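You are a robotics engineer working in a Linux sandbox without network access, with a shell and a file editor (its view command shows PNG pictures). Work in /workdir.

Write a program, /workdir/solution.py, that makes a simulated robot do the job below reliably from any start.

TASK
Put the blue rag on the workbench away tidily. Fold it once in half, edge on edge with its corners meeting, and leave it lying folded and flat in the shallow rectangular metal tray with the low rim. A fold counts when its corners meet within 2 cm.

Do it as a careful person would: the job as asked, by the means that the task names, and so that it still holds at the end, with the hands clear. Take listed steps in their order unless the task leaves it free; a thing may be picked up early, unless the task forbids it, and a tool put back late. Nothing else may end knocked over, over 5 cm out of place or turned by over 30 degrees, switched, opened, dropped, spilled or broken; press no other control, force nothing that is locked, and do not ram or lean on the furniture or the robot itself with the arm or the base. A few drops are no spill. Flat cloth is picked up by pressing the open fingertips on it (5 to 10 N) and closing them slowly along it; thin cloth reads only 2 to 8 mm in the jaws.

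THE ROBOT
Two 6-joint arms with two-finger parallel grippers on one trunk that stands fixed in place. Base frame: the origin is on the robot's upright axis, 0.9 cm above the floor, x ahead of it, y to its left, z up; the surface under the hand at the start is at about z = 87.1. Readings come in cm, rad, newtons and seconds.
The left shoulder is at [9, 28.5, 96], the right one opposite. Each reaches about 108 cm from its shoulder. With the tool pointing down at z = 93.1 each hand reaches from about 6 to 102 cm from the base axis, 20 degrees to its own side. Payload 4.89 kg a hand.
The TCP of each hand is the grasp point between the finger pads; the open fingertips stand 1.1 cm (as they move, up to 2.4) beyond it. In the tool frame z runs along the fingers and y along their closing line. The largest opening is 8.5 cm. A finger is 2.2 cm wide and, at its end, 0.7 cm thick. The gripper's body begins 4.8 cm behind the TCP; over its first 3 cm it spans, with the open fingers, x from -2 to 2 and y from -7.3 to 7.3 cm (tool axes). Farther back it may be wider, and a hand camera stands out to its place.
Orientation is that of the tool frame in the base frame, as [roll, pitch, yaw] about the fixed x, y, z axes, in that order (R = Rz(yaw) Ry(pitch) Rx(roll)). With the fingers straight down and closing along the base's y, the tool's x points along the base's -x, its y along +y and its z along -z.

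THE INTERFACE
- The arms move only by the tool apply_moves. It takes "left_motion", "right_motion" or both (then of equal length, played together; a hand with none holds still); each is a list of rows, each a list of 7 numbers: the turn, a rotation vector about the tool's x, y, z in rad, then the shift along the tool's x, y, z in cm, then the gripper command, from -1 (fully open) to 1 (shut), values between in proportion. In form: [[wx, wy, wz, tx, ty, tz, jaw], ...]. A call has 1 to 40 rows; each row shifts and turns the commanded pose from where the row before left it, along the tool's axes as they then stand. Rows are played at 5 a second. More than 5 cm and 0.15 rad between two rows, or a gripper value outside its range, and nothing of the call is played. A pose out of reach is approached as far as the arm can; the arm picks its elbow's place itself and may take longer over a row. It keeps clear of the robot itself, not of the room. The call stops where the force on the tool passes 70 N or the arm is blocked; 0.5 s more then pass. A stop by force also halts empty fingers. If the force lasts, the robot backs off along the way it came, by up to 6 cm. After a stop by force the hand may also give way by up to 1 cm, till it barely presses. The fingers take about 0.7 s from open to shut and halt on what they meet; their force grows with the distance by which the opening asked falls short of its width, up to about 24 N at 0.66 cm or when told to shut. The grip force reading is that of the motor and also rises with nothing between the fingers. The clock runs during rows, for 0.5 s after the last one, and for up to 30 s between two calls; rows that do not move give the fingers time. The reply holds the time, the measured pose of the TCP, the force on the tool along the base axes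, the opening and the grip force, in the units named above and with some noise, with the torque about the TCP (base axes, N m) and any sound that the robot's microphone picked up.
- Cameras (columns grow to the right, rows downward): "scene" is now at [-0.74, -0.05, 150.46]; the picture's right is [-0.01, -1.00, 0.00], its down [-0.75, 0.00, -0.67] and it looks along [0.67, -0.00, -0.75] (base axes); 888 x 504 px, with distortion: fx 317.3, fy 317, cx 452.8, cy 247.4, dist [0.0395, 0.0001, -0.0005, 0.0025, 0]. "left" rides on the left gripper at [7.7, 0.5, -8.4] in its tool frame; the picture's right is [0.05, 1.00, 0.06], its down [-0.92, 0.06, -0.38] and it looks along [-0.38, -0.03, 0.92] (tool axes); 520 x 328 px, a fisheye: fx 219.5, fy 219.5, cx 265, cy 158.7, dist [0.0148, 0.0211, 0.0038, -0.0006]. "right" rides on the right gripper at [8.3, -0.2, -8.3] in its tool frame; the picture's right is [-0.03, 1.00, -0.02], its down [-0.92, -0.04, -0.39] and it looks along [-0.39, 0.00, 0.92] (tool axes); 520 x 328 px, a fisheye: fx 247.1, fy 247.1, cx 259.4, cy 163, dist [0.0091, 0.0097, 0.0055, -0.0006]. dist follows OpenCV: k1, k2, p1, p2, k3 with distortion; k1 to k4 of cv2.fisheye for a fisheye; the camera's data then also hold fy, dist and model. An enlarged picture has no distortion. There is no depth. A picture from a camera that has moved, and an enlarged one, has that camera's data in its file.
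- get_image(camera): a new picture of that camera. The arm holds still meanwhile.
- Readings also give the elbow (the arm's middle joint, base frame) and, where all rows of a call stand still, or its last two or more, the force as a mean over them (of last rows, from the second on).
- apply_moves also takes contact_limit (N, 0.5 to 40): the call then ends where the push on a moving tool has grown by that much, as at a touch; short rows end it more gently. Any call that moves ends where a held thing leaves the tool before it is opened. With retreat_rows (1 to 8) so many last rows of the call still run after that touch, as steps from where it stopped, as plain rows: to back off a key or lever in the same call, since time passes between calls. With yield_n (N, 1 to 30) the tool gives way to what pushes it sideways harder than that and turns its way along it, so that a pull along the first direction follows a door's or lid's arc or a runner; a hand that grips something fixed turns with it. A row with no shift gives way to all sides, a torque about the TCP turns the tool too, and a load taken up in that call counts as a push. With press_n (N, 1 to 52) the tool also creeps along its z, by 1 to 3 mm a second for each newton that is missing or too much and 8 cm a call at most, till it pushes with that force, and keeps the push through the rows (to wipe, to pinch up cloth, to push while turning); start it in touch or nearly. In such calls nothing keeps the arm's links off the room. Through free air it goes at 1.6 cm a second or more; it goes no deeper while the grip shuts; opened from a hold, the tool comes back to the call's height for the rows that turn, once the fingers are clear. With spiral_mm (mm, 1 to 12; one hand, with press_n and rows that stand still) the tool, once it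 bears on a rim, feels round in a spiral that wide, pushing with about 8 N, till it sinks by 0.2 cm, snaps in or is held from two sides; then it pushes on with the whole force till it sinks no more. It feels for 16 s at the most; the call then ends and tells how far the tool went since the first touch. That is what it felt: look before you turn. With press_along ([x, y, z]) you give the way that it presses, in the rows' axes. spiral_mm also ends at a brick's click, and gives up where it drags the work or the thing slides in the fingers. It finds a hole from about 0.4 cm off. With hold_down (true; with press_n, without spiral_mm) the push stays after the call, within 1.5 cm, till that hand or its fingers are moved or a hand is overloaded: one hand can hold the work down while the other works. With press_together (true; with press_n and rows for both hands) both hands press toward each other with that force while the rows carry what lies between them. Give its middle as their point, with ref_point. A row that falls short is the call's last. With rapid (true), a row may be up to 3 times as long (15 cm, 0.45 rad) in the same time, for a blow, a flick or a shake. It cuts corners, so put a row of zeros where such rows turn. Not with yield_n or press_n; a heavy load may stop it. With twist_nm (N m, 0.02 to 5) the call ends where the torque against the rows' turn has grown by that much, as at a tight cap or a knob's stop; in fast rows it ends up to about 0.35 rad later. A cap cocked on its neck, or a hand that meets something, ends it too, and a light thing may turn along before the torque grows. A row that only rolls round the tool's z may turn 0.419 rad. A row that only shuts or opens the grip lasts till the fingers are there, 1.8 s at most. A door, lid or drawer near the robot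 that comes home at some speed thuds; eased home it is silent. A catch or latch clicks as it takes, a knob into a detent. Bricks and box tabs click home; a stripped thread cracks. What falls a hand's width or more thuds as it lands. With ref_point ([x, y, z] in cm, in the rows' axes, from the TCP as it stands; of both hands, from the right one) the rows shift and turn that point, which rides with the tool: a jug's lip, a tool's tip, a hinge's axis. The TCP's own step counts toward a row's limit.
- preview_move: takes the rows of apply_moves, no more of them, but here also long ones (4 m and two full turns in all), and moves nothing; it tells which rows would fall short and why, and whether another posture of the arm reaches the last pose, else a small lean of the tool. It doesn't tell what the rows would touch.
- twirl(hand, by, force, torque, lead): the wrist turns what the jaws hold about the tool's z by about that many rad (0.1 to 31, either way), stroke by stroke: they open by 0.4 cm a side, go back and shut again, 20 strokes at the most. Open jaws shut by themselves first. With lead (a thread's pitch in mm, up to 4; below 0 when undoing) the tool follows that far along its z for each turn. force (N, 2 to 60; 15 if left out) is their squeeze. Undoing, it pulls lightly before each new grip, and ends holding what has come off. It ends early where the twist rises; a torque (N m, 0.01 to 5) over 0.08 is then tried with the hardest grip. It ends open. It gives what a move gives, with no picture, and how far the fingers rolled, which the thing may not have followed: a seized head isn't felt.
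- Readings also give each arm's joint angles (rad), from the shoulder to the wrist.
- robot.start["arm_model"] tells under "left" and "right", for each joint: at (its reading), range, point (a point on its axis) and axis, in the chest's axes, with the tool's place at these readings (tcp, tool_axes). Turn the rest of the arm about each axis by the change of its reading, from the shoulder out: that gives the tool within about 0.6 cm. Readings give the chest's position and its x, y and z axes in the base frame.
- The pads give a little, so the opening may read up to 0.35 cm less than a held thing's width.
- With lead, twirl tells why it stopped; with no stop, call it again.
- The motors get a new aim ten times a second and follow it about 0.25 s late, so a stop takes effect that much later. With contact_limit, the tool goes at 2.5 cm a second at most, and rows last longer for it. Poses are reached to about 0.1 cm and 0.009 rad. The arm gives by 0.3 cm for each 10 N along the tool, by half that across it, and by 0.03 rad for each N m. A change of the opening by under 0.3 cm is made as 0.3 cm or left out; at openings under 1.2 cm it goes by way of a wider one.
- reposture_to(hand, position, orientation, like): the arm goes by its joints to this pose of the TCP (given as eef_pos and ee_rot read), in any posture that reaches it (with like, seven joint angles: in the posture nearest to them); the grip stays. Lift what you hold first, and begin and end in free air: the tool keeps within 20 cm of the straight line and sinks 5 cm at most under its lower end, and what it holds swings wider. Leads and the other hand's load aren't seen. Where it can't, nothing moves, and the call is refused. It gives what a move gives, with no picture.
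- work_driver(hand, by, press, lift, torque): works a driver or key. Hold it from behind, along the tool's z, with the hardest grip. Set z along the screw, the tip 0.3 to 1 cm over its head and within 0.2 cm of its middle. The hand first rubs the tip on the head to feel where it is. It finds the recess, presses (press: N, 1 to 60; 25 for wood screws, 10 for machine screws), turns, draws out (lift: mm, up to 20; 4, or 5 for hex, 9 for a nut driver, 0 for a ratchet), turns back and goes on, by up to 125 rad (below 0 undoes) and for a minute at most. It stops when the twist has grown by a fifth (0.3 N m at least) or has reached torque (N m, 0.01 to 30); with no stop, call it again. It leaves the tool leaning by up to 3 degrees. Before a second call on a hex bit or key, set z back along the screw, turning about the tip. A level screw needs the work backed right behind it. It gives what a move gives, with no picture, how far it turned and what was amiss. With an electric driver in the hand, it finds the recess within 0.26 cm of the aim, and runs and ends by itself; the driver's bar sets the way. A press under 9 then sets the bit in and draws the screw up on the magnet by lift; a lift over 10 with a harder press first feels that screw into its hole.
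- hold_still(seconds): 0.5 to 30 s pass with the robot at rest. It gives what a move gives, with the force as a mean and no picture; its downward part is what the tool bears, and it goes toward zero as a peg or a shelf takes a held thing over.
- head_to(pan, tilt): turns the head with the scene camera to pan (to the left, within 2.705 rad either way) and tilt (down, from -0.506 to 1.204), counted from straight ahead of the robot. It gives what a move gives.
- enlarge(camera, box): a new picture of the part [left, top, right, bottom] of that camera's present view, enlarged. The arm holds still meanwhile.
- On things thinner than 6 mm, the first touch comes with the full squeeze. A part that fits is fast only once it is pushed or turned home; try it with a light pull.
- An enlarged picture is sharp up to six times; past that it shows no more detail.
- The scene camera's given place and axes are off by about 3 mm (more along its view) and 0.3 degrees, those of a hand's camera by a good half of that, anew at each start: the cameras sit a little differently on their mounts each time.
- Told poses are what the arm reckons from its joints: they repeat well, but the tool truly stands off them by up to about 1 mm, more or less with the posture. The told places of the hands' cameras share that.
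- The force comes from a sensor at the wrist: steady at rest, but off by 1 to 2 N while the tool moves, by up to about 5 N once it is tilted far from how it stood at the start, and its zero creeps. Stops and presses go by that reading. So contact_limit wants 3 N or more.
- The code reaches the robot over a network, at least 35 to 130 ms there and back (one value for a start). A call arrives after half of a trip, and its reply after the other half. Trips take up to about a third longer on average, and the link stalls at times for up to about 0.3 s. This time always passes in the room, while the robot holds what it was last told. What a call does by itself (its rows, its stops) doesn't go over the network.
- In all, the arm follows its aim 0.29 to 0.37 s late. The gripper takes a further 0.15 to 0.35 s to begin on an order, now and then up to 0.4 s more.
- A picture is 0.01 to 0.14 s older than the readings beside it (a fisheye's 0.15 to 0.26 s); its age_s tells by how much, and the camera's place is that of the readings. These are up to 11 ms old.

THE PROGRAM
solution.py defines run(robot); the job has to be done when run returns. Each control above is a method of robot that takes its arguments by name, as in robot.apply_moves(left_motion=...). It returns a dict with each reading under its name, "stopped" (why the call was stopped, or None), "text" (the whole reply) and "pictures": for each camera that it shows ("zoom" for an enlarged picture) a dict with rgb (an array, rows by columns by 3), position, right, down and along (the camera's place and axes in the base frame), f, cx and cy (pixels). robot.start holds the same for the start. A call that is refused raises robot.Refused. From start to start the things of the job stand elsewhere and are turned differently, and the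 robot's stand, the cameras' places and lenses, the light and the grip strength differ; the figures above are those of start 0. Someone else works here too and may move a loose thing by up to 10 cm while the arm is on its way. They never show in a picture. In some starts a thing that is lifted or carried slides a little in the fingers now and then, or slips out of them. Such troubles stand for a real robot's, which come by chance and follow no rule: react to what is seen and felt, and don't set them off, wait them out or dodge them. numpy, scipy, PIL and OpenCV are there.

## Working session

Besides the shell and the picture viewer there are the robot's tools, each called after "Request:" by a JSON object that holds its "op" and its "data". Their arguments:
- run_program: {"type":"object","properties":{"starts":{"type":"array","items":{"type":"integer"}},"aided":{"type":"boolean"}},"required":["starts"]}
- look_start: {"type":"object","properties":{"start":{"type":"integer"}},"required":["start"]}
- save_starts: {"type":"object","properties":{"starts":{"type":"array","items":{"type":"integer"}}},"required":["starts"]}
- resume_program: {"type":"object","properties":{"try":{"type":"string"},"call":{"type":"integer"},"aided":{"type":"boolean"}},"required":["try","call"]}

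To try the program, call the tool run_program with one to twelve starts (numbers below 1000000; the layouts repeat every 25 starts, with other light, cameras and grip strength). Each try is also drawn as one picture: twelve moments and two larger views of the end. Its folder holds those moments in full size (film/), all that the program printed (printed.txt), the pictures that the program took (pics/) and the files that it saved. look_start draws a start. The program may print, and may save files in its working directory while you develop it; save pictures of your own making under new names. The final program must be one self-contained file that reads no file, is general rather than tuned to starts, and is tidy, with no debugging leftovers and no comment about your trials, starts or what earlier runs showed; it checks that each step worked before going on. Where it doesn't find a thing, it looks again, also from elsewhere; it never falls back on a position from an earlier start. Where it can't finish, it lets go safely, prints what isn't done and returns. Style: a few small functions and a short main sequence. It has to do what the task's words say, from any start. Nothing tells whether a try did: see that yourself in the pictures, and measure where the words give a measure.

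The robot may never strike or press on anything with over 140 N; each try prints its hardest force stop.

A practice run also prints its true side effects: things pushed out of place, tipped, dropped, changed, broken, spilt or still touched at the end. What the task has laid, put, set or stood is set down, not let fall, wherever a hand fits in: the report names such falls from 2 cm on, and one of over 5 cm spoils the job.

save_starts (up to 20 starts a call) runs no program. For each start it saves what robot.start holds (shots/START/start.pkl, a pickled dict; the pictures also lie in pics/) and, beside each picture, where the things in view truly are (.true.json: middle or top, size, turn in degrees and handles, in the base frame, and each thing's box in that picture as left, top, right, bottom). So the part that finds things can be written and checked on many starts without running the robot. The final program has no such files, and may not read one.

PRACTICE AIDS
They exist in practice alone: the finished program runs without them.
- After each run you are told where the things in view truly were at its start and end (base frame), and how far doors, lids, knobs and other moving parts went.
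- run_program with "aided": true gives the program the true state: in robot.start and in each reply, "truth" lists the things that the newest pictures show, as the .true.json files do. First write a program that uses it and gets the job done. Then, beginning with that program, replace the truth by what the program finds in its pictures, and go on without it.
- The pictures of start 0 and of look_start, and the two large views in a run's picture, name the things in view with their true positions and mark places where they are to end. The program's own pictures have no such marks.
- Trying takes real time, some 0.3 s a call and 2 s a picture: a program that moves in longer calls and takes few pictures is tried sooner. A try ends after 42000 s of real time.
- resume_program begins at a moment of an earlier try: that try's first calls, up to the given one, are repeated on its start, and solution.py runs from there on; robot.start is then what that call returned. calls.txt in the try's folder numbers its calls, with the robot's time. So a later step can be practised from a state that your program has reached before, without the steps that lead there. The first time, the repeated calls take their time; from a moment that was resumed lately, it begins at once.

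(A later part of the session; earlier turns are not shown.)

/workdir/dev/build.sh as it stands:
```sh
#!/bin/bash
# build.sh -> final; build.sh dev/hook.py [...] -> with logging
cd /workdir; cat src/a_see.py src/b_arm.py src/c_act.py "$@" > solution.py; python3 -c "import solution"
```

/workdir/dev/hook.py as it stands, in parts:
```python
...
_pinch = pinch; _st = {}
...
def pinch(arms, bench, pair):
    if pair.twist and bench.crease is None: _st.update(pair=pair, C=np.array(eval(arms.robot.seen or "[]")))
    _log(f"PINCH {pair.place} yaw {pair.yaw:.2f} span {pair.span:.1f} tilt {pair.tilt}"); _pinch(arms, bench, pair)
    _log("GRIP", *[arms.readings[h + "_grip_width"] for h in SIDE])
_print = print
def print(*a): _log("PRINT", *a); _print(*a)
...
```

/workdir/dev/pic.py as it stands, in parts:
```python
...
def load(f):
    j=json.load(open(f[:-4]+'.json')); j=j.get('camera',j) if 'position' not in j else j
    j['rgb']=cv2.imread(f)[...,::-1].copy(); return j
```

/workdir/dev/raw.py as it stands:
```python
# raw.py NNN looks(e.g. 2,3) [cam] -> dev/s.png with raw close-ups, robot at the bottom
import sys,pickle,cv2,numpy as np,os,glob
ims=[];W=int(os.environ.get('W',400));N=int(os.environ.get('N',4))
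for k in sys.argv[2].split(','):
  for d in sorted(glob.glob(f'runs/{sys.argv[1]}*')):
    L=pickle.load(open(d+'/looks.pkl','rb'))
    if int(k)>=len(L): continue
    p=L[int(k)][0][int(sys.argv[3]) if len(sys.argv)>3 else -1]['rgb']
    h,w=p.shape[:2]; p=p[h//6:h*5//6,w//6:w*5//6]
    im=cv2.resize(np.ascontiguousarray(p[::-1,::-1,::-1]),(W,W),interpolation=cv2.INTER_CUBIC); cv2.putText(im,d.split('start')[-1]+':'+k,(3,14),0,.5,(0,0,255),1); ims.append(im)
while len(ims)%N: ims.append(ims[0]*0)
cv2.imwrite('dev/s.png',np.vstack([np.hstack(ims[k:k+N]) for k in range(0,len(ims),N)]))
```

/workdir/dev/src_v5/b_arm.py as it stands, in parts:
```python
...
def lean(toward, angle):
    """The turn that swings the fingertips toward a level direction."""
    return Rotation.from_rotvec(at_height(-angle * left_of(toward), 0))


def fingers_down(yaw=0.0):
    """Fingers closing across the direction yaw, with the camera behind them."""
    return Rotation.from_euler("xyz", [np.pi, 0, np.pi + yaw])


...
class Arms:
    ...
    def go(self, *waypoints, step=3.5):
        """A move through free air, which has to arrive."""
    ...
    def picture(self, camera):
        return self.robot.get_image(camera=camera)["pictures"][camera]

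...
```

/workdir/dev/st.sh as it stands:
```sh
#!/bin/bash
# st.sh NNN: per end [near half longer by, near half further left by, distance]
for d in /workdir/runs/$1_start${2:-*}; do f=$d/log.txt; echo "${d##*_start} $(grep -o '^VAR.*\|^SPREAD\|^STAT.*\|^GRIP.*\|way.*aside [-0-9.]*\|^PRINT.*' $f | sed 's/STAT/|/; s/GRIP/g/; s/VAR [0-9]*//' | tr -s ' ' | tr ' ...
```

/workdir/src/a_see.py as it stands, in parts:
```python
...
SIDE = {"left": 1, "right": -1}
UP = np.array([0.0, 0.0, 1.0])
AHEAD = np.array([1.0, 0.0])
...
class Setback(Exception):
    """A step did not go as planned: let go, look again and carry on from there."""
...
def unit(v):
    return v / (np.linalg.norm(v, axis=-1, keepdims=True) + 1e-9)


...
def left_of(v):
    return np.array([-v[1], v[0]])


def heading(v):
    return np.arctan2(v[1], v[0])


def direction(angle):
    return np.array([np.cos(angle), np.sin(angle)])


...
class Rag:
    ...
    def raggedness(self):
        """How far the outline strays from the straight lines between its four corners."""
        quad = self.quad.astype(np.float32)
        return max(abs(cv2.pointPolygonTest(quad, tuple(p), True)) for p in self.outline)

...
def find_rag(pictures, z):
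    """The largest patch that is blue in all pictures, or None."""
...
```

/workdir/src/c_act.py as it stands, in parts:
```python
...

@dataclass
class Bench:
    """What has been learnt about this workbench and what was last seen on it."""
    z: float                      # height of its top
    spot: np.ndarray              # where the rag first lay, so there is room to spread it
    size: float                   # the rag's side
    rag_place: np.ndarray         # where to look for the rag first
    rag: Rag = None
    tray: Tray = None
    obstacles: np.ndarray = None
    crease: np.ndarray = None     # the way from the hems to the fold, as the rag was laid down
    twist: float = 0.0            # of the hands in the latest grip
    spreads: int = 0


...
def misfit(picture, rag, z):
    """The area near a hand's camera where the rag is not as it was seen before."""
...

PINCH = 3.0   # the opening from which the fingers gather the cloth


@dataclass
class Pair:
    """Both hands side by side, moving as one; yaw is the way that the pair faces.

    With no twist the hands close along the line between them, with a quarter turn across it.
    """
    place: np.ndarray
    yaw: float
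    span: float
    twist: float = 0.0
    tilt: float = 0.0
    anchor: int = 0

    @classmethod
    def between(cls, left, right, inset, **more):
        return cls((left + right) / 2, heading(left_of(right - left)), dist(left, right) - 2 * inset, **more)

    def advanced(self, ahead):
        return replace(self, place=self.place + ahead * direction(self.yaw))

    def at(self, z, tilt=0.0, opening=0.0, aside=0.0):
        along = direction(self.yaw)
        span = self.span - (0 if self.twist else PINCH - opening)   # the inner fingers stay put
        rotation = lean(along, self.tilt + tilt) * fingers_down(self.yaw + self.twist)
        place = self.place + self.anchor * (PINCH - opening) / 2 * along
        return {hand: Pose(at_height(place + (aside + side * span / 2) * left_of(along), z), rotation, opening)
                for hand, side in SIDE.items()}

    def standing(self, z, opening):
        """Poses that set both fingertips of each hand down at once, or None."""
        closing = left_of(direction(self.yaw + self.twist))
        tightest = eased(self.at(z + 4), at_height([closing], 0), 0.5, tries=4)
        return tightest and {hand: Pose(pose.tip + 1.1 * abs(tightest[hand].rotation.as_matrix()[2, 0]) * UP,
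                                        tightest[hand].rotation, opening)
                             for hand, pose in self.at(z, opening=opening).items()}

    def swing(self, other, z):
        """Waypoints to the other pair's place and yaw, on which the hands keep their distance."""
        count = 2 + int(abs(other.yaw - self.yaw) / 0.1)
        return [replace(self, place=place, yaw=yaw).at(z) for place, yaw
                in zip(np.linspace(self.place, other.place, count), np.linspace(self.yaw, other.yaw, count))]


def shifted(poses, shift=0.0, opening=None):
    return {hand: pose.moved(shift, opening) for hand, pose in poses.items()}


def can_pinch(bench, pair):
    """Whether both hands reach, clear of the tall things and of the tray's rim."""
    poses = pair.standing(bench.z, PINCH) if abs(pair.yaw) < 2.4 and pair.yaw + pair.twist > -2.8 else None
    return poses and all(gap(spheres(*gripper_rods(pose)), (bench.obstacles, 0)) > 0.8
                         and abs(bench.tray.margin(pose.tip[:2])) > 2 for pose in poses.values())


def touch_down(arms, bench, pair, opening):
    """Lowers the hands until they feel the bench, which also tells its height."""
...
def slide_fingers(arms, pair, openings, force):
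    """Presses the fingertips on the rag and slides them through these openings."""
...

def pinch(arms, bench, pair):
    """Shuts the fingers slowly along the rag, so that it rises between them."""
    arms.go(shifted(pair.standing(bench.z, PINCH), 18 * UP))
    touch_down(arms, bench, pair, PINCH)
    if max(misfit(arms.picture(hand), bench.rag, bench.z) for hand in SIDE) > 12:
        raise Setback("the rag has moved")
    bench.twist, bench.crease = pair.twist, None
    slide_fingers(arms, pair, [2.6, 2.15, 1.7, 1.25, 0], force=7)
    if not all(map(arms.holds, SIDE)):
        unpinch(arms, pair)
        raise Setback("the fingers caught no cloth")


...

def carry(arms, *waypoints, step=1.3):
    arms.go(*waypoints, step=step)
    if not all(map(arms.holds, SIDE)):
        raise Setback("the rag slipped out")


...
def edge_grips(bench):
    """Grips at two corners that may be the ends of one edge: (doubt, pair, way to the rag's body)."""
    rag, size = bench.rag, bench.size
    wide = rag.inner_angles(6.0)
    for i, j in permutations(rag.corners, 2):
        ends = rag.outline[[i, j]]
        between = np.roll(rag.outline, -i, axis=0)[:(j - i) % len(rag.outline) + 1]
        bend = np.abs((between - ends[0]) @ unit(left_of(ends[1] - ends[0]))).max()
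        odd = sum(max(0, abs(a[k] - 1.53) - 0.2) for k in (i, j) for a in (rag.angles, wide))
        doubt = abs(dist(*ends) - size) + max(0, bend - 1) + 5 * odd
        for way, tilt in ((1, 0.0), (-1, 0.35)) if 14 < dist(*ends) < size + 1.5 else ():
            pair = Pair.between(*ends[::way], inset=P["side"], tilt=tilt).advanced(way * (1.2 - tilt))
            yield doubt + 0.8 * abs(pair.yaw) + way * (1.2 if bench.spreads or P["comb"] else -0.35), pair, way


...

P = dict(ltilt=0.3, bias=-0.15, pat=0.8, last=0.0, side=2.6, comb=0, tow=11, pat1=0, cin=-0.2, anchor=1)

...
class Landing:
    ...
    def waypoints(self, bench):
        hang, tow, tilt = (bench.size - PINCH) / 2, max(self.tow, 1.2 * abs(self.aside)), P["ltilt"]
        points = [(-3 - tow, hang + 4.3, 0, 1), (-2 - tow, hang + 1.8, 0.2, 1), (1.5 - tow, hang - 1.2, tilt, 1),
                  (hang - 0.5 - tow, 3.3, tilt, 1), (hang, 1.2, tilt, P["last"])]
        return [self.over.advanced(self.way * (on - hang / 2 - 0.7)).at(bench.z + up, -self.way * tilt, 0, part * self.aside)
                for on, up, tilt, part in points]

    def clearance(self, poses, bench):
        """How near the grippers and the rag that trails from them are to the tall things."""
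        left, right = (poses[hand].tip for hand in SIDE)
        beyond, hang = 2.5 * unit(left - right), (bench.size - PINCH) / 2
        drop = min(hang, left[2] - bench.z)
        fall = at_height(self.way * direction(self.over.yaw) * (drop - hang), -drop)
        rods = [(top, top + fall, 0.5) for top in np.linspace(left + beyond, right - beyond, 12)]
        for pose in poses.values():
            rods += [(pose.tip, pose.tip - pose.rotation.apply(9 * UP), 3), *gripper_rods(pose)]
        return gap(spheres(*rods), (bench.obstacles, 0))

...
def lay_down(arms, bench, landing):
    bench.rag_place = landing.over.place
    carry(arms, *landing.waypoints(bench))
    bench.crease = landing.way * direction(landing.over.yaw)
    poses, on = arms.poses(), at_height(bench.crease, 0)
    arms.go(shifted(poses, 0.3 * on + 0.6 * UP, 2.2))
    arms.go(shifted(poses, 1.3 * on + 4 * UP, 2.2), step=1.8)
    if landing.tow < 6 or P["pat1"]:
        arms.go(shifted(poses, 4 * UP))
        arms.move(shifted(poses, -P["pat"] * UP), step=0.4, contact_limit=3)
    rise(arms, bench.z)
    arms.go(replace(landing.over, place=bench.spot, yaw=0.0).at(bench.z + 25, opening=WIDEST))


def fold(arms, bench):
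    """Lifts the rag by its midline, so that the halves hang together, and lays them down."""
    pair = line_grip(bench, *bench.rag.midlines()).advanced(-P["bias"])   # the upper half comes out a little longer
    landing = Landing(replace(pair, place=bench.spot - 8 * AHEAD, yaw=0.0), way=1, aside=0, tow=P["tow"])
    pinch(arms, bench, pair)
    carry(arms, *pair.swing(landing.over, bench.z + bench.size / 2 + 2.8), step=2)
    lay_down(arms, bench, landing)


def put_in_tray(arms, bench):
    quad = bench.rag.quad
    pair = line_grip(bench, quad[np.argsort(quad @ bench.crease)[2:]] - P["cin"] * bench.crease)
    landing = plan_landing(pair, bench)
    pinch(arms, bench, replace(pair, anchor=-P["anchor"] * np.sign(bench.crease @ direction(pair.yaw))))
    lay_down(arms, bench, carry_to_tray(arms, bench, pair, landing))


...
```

```bash
cd /workdir && dev/st.sh 019; W=300 N=4 python3 dev/raw.py 019 -1
```

```text
150  None g 0.65 0.28 | L [-0.1 -0. 0.2] R [0.3 0. 0.4] h1.0 way -1 aside 4.5 g 0.2 0.28 | L [-1.2 0.1 1.2] R [-0.1 0.1 0.2] h1.3  box 24.6x12.8 rag0.9 margin 2.0 
151  {'anchor': 0} g 0.2 0.23 | L [ 0.3 -0.2 0.4] R [ 0.7 -0.3 0.8] h1.3 way -1 aside 4.5 g 0.49 0.17 | L [-0.2 -0.8 0.9] R [ 0.1 -0.6 0.6] h1.5  box 24.0x12.6 rag1.1 margin -0.0 
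153  None g 0.73 0.73 | L [-0.1 -0.2 0.2] R [-0.4 -0.3 0.5] h0.9 way -1 aside 4.5 g 0.2 0.2 | L [-1.4 -0.8 1.7] R [-1.9 -0.9 2.1] h1.1  box 25.2x13.4 rag0.8 margin 1.5 
154  None SPREAD g 0.36 0.2 g 0.28 0.24 | L [ 0.2 -0.8 0.8] R [-1.2 -0.7 1.4] h1.5 way -1 aside 4.5 g 0.32 0.48 | L [-0.9 -0.4 1. ] R [-1.8 -0.6 1.9] h1.6  box 24.7x13.0 rag0.9 margin 1.6 
156  None g 0.16 0.2 | L [ 0.3 -0.2 0.4] R [ 0.2 -0.3 0.4] h1.7 way 1 aside 0.0 g 0.16 0.16 | L [-0.3 -0.8 0.9] R [-1.1 -0.9 1.4] h1.0  box 25.1x12.9 rag1.1 margin 1.4 
158  None g 0.63 0.7 | L [0.3 0.4 0.5] R [1.3 0.3 1.3] h1.7 way -1 aside 4.5 g 0.18 0.18 | L [-1. 0.2 1. ] R [0.1 0.1 0.2] h1.3  box 24.9x12.7 rag0.9 margin 1.5 
159  {'anchor': 0} g 0.21 0.72 | L [0.5 0.2 0.6] R [1.3 0.2 1.3] h1.8 way 1 aside 0.0 g 0.61 0.21 | L [ 0.9 -0.6 1.1] R [ 0.3 -0.6 0.6] h1.0  box 24.7x11.9 rag0.6 margin 1.9 
161  {'anchor': 0} g 0.19 0.28 | L [ 0.2 -0.4 0.5] R [ 0. -0.4 0.4] h2.0 way -1 aside 0.0 g 0.25 0.37 | L [-1.6 -0.3 1.7] R [-1.4 -0.4 1.5] h1.9  box 24.3x12.8 rag0.9 margin 1.6 
```

View /workdir/dev/s.png

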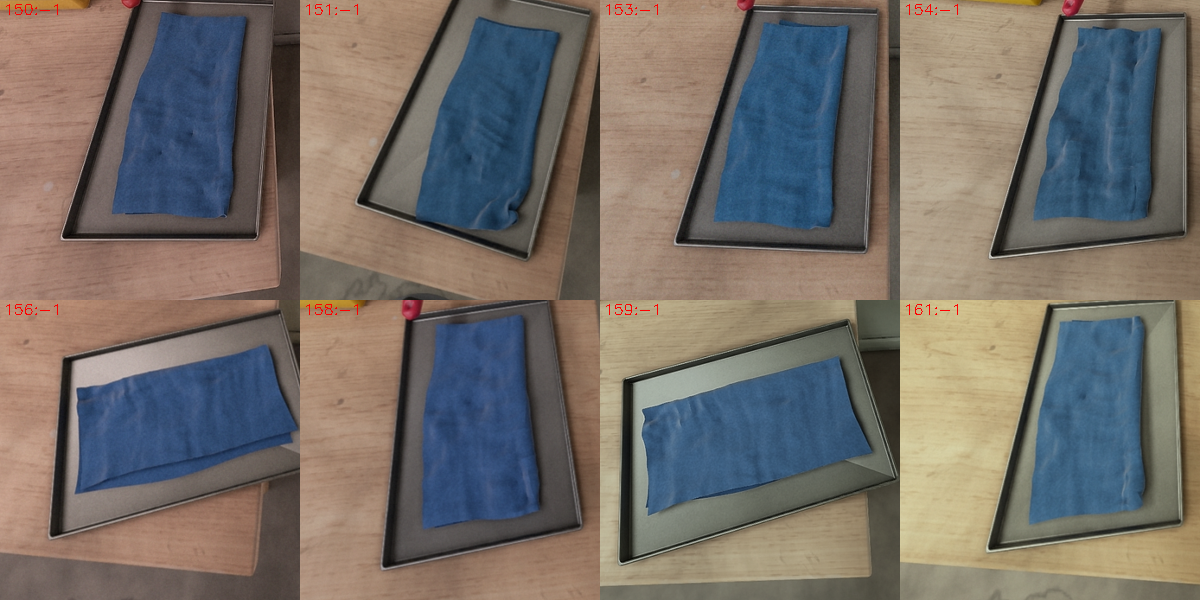

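```bash
cd /workdir && python3 - <<'E'
c=open('src/c_act.py').read()
def rep(s,o,n):
    assert s.count(o)==1,(o,s.count(o)); return s.replace(o,n)
c=rep(c,'def pinch(arms, bench, pair):','def pinch(arms, bench, pair, gape=PINCH, force=7):')
c=rep(c,'''    arms.go(shifted(pair.standing(bench.z, PINCH), 18 * UP))
    touch_down(arms, bench, pair, PINCH)''','''    arms.go(shifted(pair.standing(bench.z, gape), 18 * UP))
    touch_down(arms, bench, pair, gape)''')
c=rep(c,'[2.6, 2.15, 1.7, 1.25, 0], force=7)','[*np.linspace(gape, 1.25, int((gape - 0.87) / 0.37))[1:], 0], force)')
c=rep(c,'''    pinch(arms, bench, pair)
    carry(arms, *pair.swing(landing''','''    pinch(arms, bench, pair, P["gape"], P["f1"])
    carry(arms, *pair.swing(landing''')
c=rep(c,'direction(pair.yaw))))\n    lay_down','direction(pair.yaw))), force=P["f2"])\n    lay_down')
c=rep(c,'bias=-0.15,','bias=-0.3, gape=3.0, f1=7, f2=7,')
open('src/c_act.py','w').write(c)
h=open('dev/hook.py').read()
h=rep(h,'def pinch(arms, bench, pair):','def pinch(arms, bench, pair, *a, **k):'); h=rep(h,'_pinch(arms, bench, pair)\n','_pinch(arms, bench, pair, *a, **k)\n')
open('dev/hook.py','w').write(h)
import numpy as np
for g in (3,2.4,2.0,1.7): print(np.linspace(g,1.25,int((g-.87)/.37)))
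E
cat > dev/var.py <<'E'

VAR = {0: dict(gape=2.0, f2=14), 1: dict(gape=2.0, f2=14), 3: dict(gape=2.0, cin=-0.7), 6: dict(gape=2.0, cin=-0.7, f2=14),
       8: dict(gape=2.4, f2=14), 9: dict(gape=2.4, f2=14), 11: dict(gape=2.4, cin=-0.7)}
E
dev/build.sh dev/hook.py dev/var.py; python3 dev/dry.py "dict(gape=2.0)" | cut -c1-3,85- | head -2; grep find_tray runs/019_start151/log.txt
```

```text
[3.     2.5625 2.125  1.6875 1.25  ]
[2.4        2.01666667 1.63333333 1.25      ]
[2.    1.625 1.25 ]
[1.7  1.25]
0 1 ok yaw 1.52 way -1 aside 6.0 cost 1.03 t1.5 323 -0.0 0.5 3.8
2 1] ok yaw 1.38 way -1 aside 6.0 cost 0.96 t1.6 317 -0.0 0.5 3.8
find_tray [ 71.1 -35.6] -8 [28.5 19.5] 0.59
find_tray [ 70.5 -36.5] -10 [28.5 19.5] 0.77
find_tray [ 70.5 -36.5] -10 [28.5 19.5] 0.73
find_tray [ 70.  -35.1] -11 [29.5 20. ] 0.58
find_tray [ 70.5 -36.5] -10 [28.5 19.5] 0.68
```

Request:
{"op": "run_program", "data": {"starts": [175,176,178,181,183,184,186], "aided": true}}

```text
start 175: the program ran to its end; ended at 104 s after 70 calls; force stops 0; side effects: none; picture: runs/020_start175/film.png
truly, at the start (base frame, cm): blue rag middle [72.2, 10.3, 87.1], its own corners [[61.4, -3.4, 87.1], [85.2, -0.8, 87.2], [82.7, 23.3, 87.1], [58.9, 20.6, 87.2]], 100% lying open; hatch lid pan top [75.8, -22.5, 87.2], turned -3.0 degrees; hatch lid pan middle [75.8, -22.5, 87.9], turned -3.0 degrees; rough welded bracket middle [59.8, 48.4, 87.7], turned 4.0 degrees; hand brush middle [99.7, -14.1, 90.9], turned 7.0 degrees
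truly, at the end (base frame, cm): blue rag middle [75.5, -22.4, 87.6], its own corners [[88.3, -17.7, 87.5], [87.9, -16.9, 87.7], [63.9, -15.9, 87.5], [64.2, -17.1, 87.5]], 53% lying open; hatch lid pan top [75.8, -22.5, 87.2], turned -3.0 degrees; hatch lid pan middle [75.8, -22.5, 87.9], turned -3.0 degrees; hand brush middle [99.7, -14.1, 90.9], turned 7.0 degrees; parts bin middle [100.4, 1.1, 93.3], turned -90.0 degrees
truly, parts that move: parts scale tare button slides from 0 (shut) to 2 (open) mm: -0 at the start, -0 to -0 on the way, -0 at the end; sander switch turns from 0 (shut) to 36 (open) degrees: -0 at the start, -0 to -0 on the way, -0 at the end; sanding disc turns from 0 (shut) to 360 (open) degrees: 0 at the start, 0 to 0 on the way, 0 at the end; right workbench drawer slides from 0 (shut) to 385 (open) mm: 0 at the start, 0 to 0 on the way, 0 at the end

start 176: the program ran to its end; ended at 103 s after 66 calls; force stops 0; side effects: none; picture: runs/020_start176/film.png
truly, at the start (base frame, cm): blue rag middle [73.1, -4.5, 88.0], its own corners [[60.1, -16.3, 88.0], [83.9, -17.7, 88.0], [85.6, 6.4, 88.0], [61.7, 7.9, 88.1]], 100% lying open; hatch lid pan top [70.7, -35.1, 88.1], turned -10.0 degrees; hatch lid pan middle [70.7, -35.1, 88.7], turned -10.0 degrees; rough welded bracket middle [66.9, 36.2, 88.6], turned -19.0 degrees; hand brush middle [96.2, -31.0, 91.8], turned -2.0 degrees; rough welded bracket middle [77.5, 45.0, 88.6], turned 5.0 degrees
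truly, at the end (base frame, cm): blue rag middle [70.7, -35.3, 88.6], its own corners [[84.0, -31.6, 88.4], [83.7, -31.3, 88.6], [59.8, -27.9, 88.5], [60.1, -28.2, 88.4]], 52% lying open; hatch lid pan top [70.7, -35.1, 88.1], turned -10.0 degrees; hatch lid pan middle [70.7, -35.1, 88.7], turned -10.0 degrees; hand brush middle [96.2, -31.0, 91.8], turned -2.0 degrees
truly, parts that move: sanding disc turns from 0 (shut) to 360 (open) degrees: 0 at the start, 0 to 0 on the way, 0 at the end; sander switch turns from 0 (shut) to 36 (open) degrees: -0 at the start, -0 to -0 on the way, -0 at the end; parts scale tare button slides from 0 (shut) to 2 (open) mm: -0 at the start, -0 to -0 on the way, -0 at the end; right workbench drawer slides from 0 (shut) to 385 (open) mm: 0 at the start, 0 to 0 on the way, 0 at the end

start 178: the program ran to its end; ended at 100 s after 65 calls; force stops 0; side effects: none; picture: runs/020_start178/film.png
truly, at the start (base frame, cm): blue rag middle [74.3, 13.7, 89.0], its own corners [[63.7, -0.2, 89.0], [87.4, 2.9, 89.1], [84.5, 26.9, 89.0], [60.8, 23.7, 89.1]], 100% lying open; hatch lid pan top [78.0, -17.4, 89.1], turned 3.0 degrees; rough welded bracket middle [67.9, 53.4, 89.6], turned -12.0 degrees; sander switch middle [79.0, 58.3, 93.2], turned to -0.0 degrees (shut 0.0, open 36.0); rough welded bracket middle [66.8, 67.5, 89.6], turned 13.0 degrees; hatch lid pan middle [78.0, -17.4, 89.8], turned 3.0 degrees; sanding disc middle [89.4, 59.9, 101.5], turned to 0.0 degrees (shut 0.0, open 360.0)
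truly, at the end (base frame, cm): blue rag middle [78.1, -17.5, 89.5], its own corners [[90.9, -11.6, 89.4], [89.8, -11.2, 89.6], [65.8, -12.3, 89.4], [66.7, -12.1, 89.4]], 53% lying open; hatch lid pan top [78.0, -17.4, 89.1], turned 3.0 degrees; hatch lid pan middle [78.0, -17.4, 89.8], turned 3.0 degrees; hand brush middle [102.0, -7.4, 92.8], turned 9.0 degrees
truly, parts that move: sander switch turns from 0 (shut) to 36 (open) degrees: -0 at the start, -0 to -0 on the way, -0 at the end; sanding disc turns from 0 (shut) to 360 (open) degrees: 0 at the start, 0 to 0 on the way, 0 at the end; parts scale tare button slides from 0 (shut) to 2 (open) mm: -0 at the start, -0 to -0 on the way, -0 at the end; right workbench drawer slides from 0 (shut) to 385 (open) mm: 0 at the start, 0 to 0 on the way, 0 at the end

start 181: the program ran to its end; ended at 100 s after 71 calls; force stops 0; side effects: none; picture: runs/020_start181/film.png
truly, at the start (base frame, cm): blue rag middle [79.9, -0.1, 89.0], its own corners [[67.8, -12.8, 89.0], [91.7, -12.3, 89.1], [91.5, 11.8, 89.0], [67.6, 11.4, 89.1]], 100% lying open; hatch lid pan top [76.0, -33.2, 89.1], turned -74.0 degrees; hatch lid pan middle [76.0, -33.2, 89.8], turned -74.0 degrees; rough welded bracket middle [75.8, 39.1, 89.6], turned 35.0 degrees; rough welded bracket middle [74.8, 56.7, 89.6], turned -11.0 degrees
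truly, at the end (base frame, cm): blue rag middle [75.3, -33.9, 89.5], its own corners [[73.8, -47.9, 89.4], [73.0, -46.9, 89.4], [66.9, -24.0, 89.6], [66.3, -24.9, 89.8]], 52% lying open; hatch lid pan top [76.0, -33.2, 89.1], turned -74.0 degrees; hatch lid pan middle [76.0, -33.2, 89.8], turned -74.0 degrees; hand brush middle [104.9, -28.0, 92.8], turned 2.0 degrees
truly, parts that move: parts scale tare button slides from 0 (shut) to 2 (open) mm: -0 at the start, -0 to -0 on the way, -0 at the end; sander switch turns from 0 (shut) to 36 (open) degrees: -0 at the start, -0 to -0 on the way, -0 at the end; sanding disc turns from 0 (shut) to 360 (open) degrees: 0 at the start, 0 to 0 on the way, 0 at the end; right workbench drawer slides from 0 (shut) to 385 (open) mm: 0 at the start, 0 to 0 on the way, 0 at the end

start 183: the program ran to its end; ended at 115 s after 66 calls; force stops 0; side effects: none; picture: runs/020_start183/film.png
truly, at the start (base frame, cm): blue rag middle [78.8, 13.6, 88.1], its own corners [[68.2, -0.3, 88.1], [91.9, 2.8, 88.1], [89.0, 26.7, 88.1], [65.3, 23.7, 88.2]], 100% lying open; hatch lid pan top [83.1, -13.7, 88.2], turned 10.0 degrees; hatch lid pan middle [83.1, -13.7, 88.8], turned 10.0 degrees; rough welded bracket middle [70.8, 51.0, 88.7], turned 75.0 degrees
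truly, at the end (base frame, cm): blue rag middle [82.7, -13.6, 88.7], its own corners [[94.0, -5.7, 88.5], [93.8, -5.7, 88.7], [70.0, -10.0, 88.6], [70.3, -10.3, 88.5]], 52% lying open; hatch lid pan top [83.1, -13.7, 88.2], turned 10.0 degrees; hatch lid pan middle [83.1, -13.7, 88.8], turned 10.0 degrees; hand brush middle [106.1, -3.4, 91.9], turned 8.0 degrees
truly, parts that move: parts scale tare button slides from 0 (shut) to 2 (open) mm: -0 at the start, -0 to -0 on the way, -0 at the end; sanding disc turns from 0 (shut) to 360 (open) degrees: 0 at the start, 0 to 0 on the way, 0 at the end; sander switch turns from 0 (shut) to 36 (open) degrees: -0 at the start, -0 to -0 on the way, -0 at the end; right workbench drawer slides from 0 (shut) to 385 (open) mm: 0 at the start, 0 to 0 on the way, 0 at the end

start 184: the program ran to its end; ended at 102 s after 66 calls; force stops 0; side effects: none; picture: runs/020_start184/film.png
truly, at the start (base frame, cm): blue rag middle [78.0, 1.3, 87.8], its own corners [[65.9, -11.3, 87.8], [89.8, -11.0, 87.8], [89.6, 13.2, 87.8], [65.7, 12.8, 87.8]], 100% lying open; hatch lid pan top [73.4, -28.9, 87.9], turned -79.0 degrees; rough welded bracket middle [70.4, 36.5, 88.3], turned 64.0 degrees; hatch lid pan middle [73.4, -28.9, 88.5], turned -79.0 degrees; sander switch middle [87.8, 45.0, 92.0], turned to -0.0 degrees (shut 0.0, open 36.0); rough welded bracket middle [79.5, 51.2, 88.3], turned -23.0 degrees; sanding disc middle [98.4, 45.4, 100.2], turned to 0.0 degrees (shut 0.0, open 360.0); parts scale tare button middle [98.0, 6.3, 89.6], slid to -0.0 (shut 0.0, open 0.2)
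truly, at the end (base frame, cm): blue rag middle [73.2, -29.4, 88.3], its own corners [[70.2, -43.1, 88.3], [69.9, -42.3, 88.2], [65.5, -18.7, 88.4], [65.1, -19.5, 88.6]], 52% lying open; hatch lid pan top [73.4, -28.9, 87.9], turned -79.0 degrees; hatch lid pan middle [73.4, -28.9, 88.5], turned -79.0 degrees; hand brush middle [103.0, -24.7, 91.6], turned 2.0 degrees
truly, parts that move: sander switch turns from 0 (shut) to 36 (open) degrees: -0 at the start, -0 to -0 on the way, -0 at the end; sanding disc turns from 0 (shut) to 360 (open) degrees: 0 at the start, 0 to 0 on the way, 0 at the end; parts scale tare button slides from 0 (shut) to 2 (open) mm: -0 at the start, -0 to -0 on the way, -0 at the end; right workbench drawer slides from 0 (shut) to 385 (open) mm: 0 at the start, 0 to 0 on the way, 0 at the end

start 186: the program ran to its end; ended at 116 s after 70 calls; force stops 0; side effects: none; picture: runs/020_start186/film.png
truly, at the start (base frame, cm): blue rag middle [77.1, -0.1, 88.1], its own corners [[64.6, -12.4, 88.1], [88.5, -12.8, 88.1], [89.1, 11.4, 88.1], [65.2, 11.8, 88.1]], 100% lying open; hatch lid pan top [74.4, -27.6, 88.2], turned 6.0 degrees; rough welded bracket middle [71.5, 41.5, 88.6], turned -2.0 degrees; hatch lid pan middle [74.4, -27.6, 88.8], turned 6.0 degrees; sander switch middle [88.3, 43.2, 92.3], turned to -0.0 degrees (shut 0.0, open 36.0); rough welded bracket middle [78.5, 58.7, 88.6], turned -6.0 degrees
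truly, at the end (base frame, cm): blue rag middle [74.3, -27.7, 88.6], its own corners [[86.5, -20.9, 88.5], [86.0, -20.8, 88.7], [61.9, -23.0, 88.6], [62.5, -23.1, 88.5]], 52% lying open; hatch lid pan top [74.4, -27.6, 88.2], turned 6.0 degrees; hatch lid pan middle [74.4, -27.6, 88.8], turned 6.0 degrees; hand brush middle [101.7, -19.8, 91.9], turned 0.0 degrees
truly, parts that move: sander switch turns from 0 (shut) to 36 (open) degrees: -0 at the start, -0 to -0 on the way, -0 at the end; parts scale tare button slides from 0 (shut) to 2 (open) mm: -0 at the start, -0 to -0 on the way, -0 at the end; sanding disc turns from 0 (shut) to 360 (open) degrees: 0 at the start, 0 to 0 on the way, 0 at the end; right workbench drawer slides from 0 (shut) to 385 (open) mm: 0 at the start, 0 to 0 on the way, 0 at the end
```

```bash
cd /workdir && dev/st.sh 020
```

```text
175  {'gape': 2.0, 'f2': 14} g 0.2 0.2 | L [ 0.6 -0.4 0.7] R [ 0.2 -0.4 0.5] h1.1 way -1 aside 4.5 g 0.2 0.2 | L [-1.2 -0.3 1.2] R [-0.8 -0.4 0.9] h1.1  box 23.9x11.9 rag0.9 margin 2.0 
176  {'gape': 2.0, 'f2': 14} g 0.15 0.15 | L [ 0.6 -0.4 0.7] R [ 0.5 -0.4 0.7] h1.6 way -1 aside 3.0 g 0.15 0.15 | L [-0.2 -0.3 0.4] R [-0.2 -0.3 0.5] h1.4  box 24.7x12.8 rag0.9 margin 1.8 
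178  {'gape': 2.0, 'cin': -0.7} g 0.23 0.23 | L [ 0.5 -0.3 0.6] R [ 0.3 -0.5 0.6] h1.2 way -1 aside 4.5 g 0.39 0.2 | L [ 0.2 -0.9 0.9] R [-0.5 -1.1 1.2] h1.0  box 24.9x12.4 rag0.9 margin 1.1 
181  {'gape': 2.0, 'cin': -0.7, 'f2': 14} g 0.15 0.12 | L [ 0.7 -0.4 0.8] R [ 0.2 -0.5 0.6] h1.3 way 1 aside 0.0 g 0.2 0.2 | L [ 0.8 -0.7 1.1] R [-0.5 -1.2 1.3] h1.1  box 24.6x12.1 rag1.1 margin 1.4 
183  {'gape': 2.4, 'f2': 14} g 0.15 0.25 | L [ 0.8 -0.4 0.9] R [ 0.4 -0.5 0.7] h1.8 way -1 aside 4.5 g 0.15 0.47 | L [-0.3 -0.2 0.4] R [-0. -0.2 0.3] h1.7  box 24.5x12.8 rag0.9 margin 1.9 
184  {'gape': 2.4, 'f2': 14} g 0.2 0.23 | L [ 0.8 -0.4 0.9] R [ 0.4 -0.5 0.7] h1.5 way 1 aside 0.0 g 0.49 0.2 | L [ 0.6 -0.7 0.9] R [-0.1 -0.8 0.9] h0.9  box 25.2x12.5 rag0.7 margin 1.0 
186  {'gape': 2.4, 'cin': -0.7} g 0.2 0.15 | L [ 0.8 -0.5 0.9] R [ 0.3 -0.6 0.7] h1.6 way -1 aside 0.0 g 0.15 0.15 | L [-0.2 -0.6 0.6] R [-0.1 -0.5 0.5] h1.3  box 25.0x12.5 rag0.9 margin 1.5 
```

```bash
cd /workdir && cat > dev/t8.py <<'E'
exec(open('dev/mock.py').read())
np.set_printoptions(precision=2,sign=' ',floatmode='fixed')
def proc(q):
    a,b=q[2:]-q[:2]; h=a+b+left_of(a-b); return heading(h)-np.pi/2
def tang(r,span):
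    d=np.roll(r.outline,-int(span/.25),0)-r.outline; return np.angle(np.exp(4j*heading(d.T)).mean())/4
for d in sorted(glob.glob('runs/020_*')+glob.glob('runs/019_*154')+glob.glob('runs/015_*')):
    for p,near,z,seen in pickle.load(open(d+'/looks.pkl','rb'))[1:]:
        r=find_rag(p,z)
        if r.area<515 or r.raggedness()>2.2: continue
        C=np.array(eval(seen))[:,:2]; C=np.roll(C,-np.argmin(C.sum(1)),0); t=proc(C)
        print(d[5:],np.degrees(np.array([proc(r.quad),tang(r,3),tang(r,8)])-t),r.quad.mean(0)-C.mean(0),r.centre-C.mean(0))
E
python3 dev/t8.py
```

```text
015_start37 [ 0.19 -0.22 -0.35] [-0.03 -0.20] [ 0.12  0.28]
015_start52 [ 0.09 -0.20 -0.40] [-0.07 -0.05] [-0.58  0.07]
015_start54 [ 0.06 -0.06 -0.81] [-0.17 -0.03] [ 0.11  0.36]
015_start57 [-0.50 -0.94 -1.14] [-0.07 -0.25] [-0.46 -0.06]
015_start62 [ 0.07 -0.06 -0.54] [-0.28 -0.43] [-0.12 -0.08]
015_start80 [-0.29 -0.27 -0.46] [-0.10 -0.06] [ 0.24 -0.31]
019_start154 [-0.40 -0.22 -0.36] [-0.15 -0.02] [ 0.18  0.70]
020_start175 [ 0.13 -0.15 -0.59] [-0.01 -0.11] [ 0.15  0.28]
020_start176 [-0.16 -0.33 -0.73] [ 0.08 -0.03] [ 0.35  0.39]
020_start178 [-0.06 -0.02 -0.43] [-0.12 -0.11] [ 0.12  0.31]
020_start181 [ 0.18 -0.06 -0.45] [ 0.14 -0.00] [ 0.40  0.36]
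020_start183 [ 0.13 -0.10 -0.54] [-0.01  0.05] [ 0.17  0.47]
020_start184 [-0.11 -0.14 -0.54] [-0.03  0.10] [ 0.27  0.42]
020_start186 [-0.10 -0.18 -0.58] [-0.14 -0.02] [ 0.15  0.32]
```

```bash
cd /workdir && python3 - <<'E'
c=open('src/c_act.py').read()
def rep(s,o,n):
    assert s.count(o)==1,(o,s.count(o)); return s.replace(o,n)
c=rep(c,'''PINCH = 3.0   # the opening from which the fingers gather the cloth

''','''P = dict(side=3.5, bite=1.0, f1=7, f2=9, unp=3.3, first=-0.35)

''')
c=rep(c,'''    twist: float = 0.0            # of the hands in the latest grip
''','''    twist: float = 0.0            # of the hands in the latest grip
    gape: float = 2.2             # the opening from which the fingers gather the cloth
''')
c=rep(c,'''    With no twist the hands close along the line between them, with a quarter turn across it.
''','''    With no twist the hands close along the line between them, and their inner fingers stay put.
    With a quarter turn they close across it; scoop tells whether the front (1) or the rear (-1)
    fingers do all the moving.
''')
c=rep(c,'    anchor: int = 0\n','    scoop: int = 0\n')
c=rep(c,'''        span = self.span - (0 if self.twist else PINCH - opening)   # the inner fingers stay put
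        rotation = lean(along, self.tilt + tilt) * fingers_down(self.yaw + self.twist)
        place = self.place + self.anchor * (PINCH - opening) / 2 * along
''','''        place = self.place + self.scoop * opening / 2 * along
        span = self.span + (0 if self.twist else opening)
        rotation = lean(along, self.tilt + tilt) * fingers_down(self.yaw + self.twist)
''')
c=rep(c,'pair.standing(bench.z, PINCH) if','pair.standing(bench.z, bench.gape) if')
i=c.index('def pinch('); j=c.index('def carry(')
c=c[:i]+'''def pinch(arms, bench, pair, force=7):
    """Shuts the fingers slowly along the rag, so that it rises between them."""
    arms.go(shifted(pair.standing(bench.z, bench.gape), 18 * UP))
    touch_down(arms, bench, pair, bench.gape)
    if max(misfit(arms.picture(hand), bench.rag, bench.z) for hand in SIDE) > 12:
        raise Setback("the rag has moved")
    bench.twist = pair.twist
    slide_fingers(arms, pair, [*np.arange(1.3, bench.gape - 0.3, 0.45)[::-1], 0], force)
    if not all(map(arms.holds, SIDE)):
        unpinch(arms, bench, pair)
        bench.gape = min(4.0, bench.gape + 0.9)
        raise Setback("the fingers caught no cloth")
    bench.crease = None


def unpinch(arms, bench, pair):
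    """Opens the fingers along the bench, which smooths the gathered cloth out again."""
    openings = np.arange(1.3, bench.gape + P["unp"] - 2, 0.5)
    slide_fingers(arms, pair, [*openings, openings[-1]], force=5)


'''+c[j:]
c=rep(c,'1.2 if bench.spreads or P["comb"] else -0.35','1.2 if bench.spreads else P["first"]')
i=c.index('P = dict(ltilt'); j=c.index('@dataclass\nclass Landing'); c=c[:i]+c[j:]
c=rep(c,'''hang, tow, tilt = (bench.size - PINCH) / 2, max(self.tow, 1.2 * abs(self.aside)), P["ltilt"]''','''hang, tow, tilt = bench.size / 2 - 1.2, max(self.tow, 1.2 * abs(self.aside)), 0.3''')
c=rep(c,'P["last"]','0')
c=rep(c,'2.5 * unit(left - right), (bench.size - PINCH) / 2','2.5 * unit(left - right), bench.size / 2 - 1.2')
c=rep(c,'landing.tow < 6 or P["pat1"]','landing.tow < 6'); c=rep(c,'-P["pat"] * UP','-0.8 * UP')
c=rep(c,'''.advanced(-P["bias"])   # the upper half comes out a little longer''','''.advanced(0.3)''')
c=rep(c,'bench.spot - 8 * AHEAD, yaw=0.0), way=1, aside=0, tow=P["tow"])','bench.spot - 6 * AHEAD, yaw=0.0), way=1, aside=0, tow=13)')
c=rep(c,'pinch(arms, bench, pair, P["gape"], P["f1"])','pinch(arms, bench, pair)')
c=rep(c,'P["cin"] * bench.crease','P["bite"] * bench.crease')
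c=rep(c,'replace(pair, anchor=-P["anchor"] * np.sign(','replace(pair, scoop=np.sign(')
open('src/c_act.py','w').write(c)
E
grep -n PINCH src/*; cat > dev/var.py <<'E'

VAR = {}
E
dev/build.sh dev/hook.py dev/var.py; python3 dev/dry.py | cut -c1-3,85-
```

```text
src/c_act.py:241:        arms.go({holder: arms.pose(holder).moved(opening=PINCH)})Traceback (most recent call last):
  File "/workdir/dev/dry.py", line 11, in <module>
    spread(a,b); rag.quad=b.spot+np.array([[-14.7,-11.7],[8.7,-11.7],[8.7,11.7],[-14.7,11.7]]); p=line_grip(b,*rag.midlines()); t1=time.time(); l=plan_landing(p,b); t1=time.time()-t1
    ~~~~~~^^^^^
  File "<string>", line 732, in spread
TypeError: unpinch() missing 1 required positional argument: 'pair'
```

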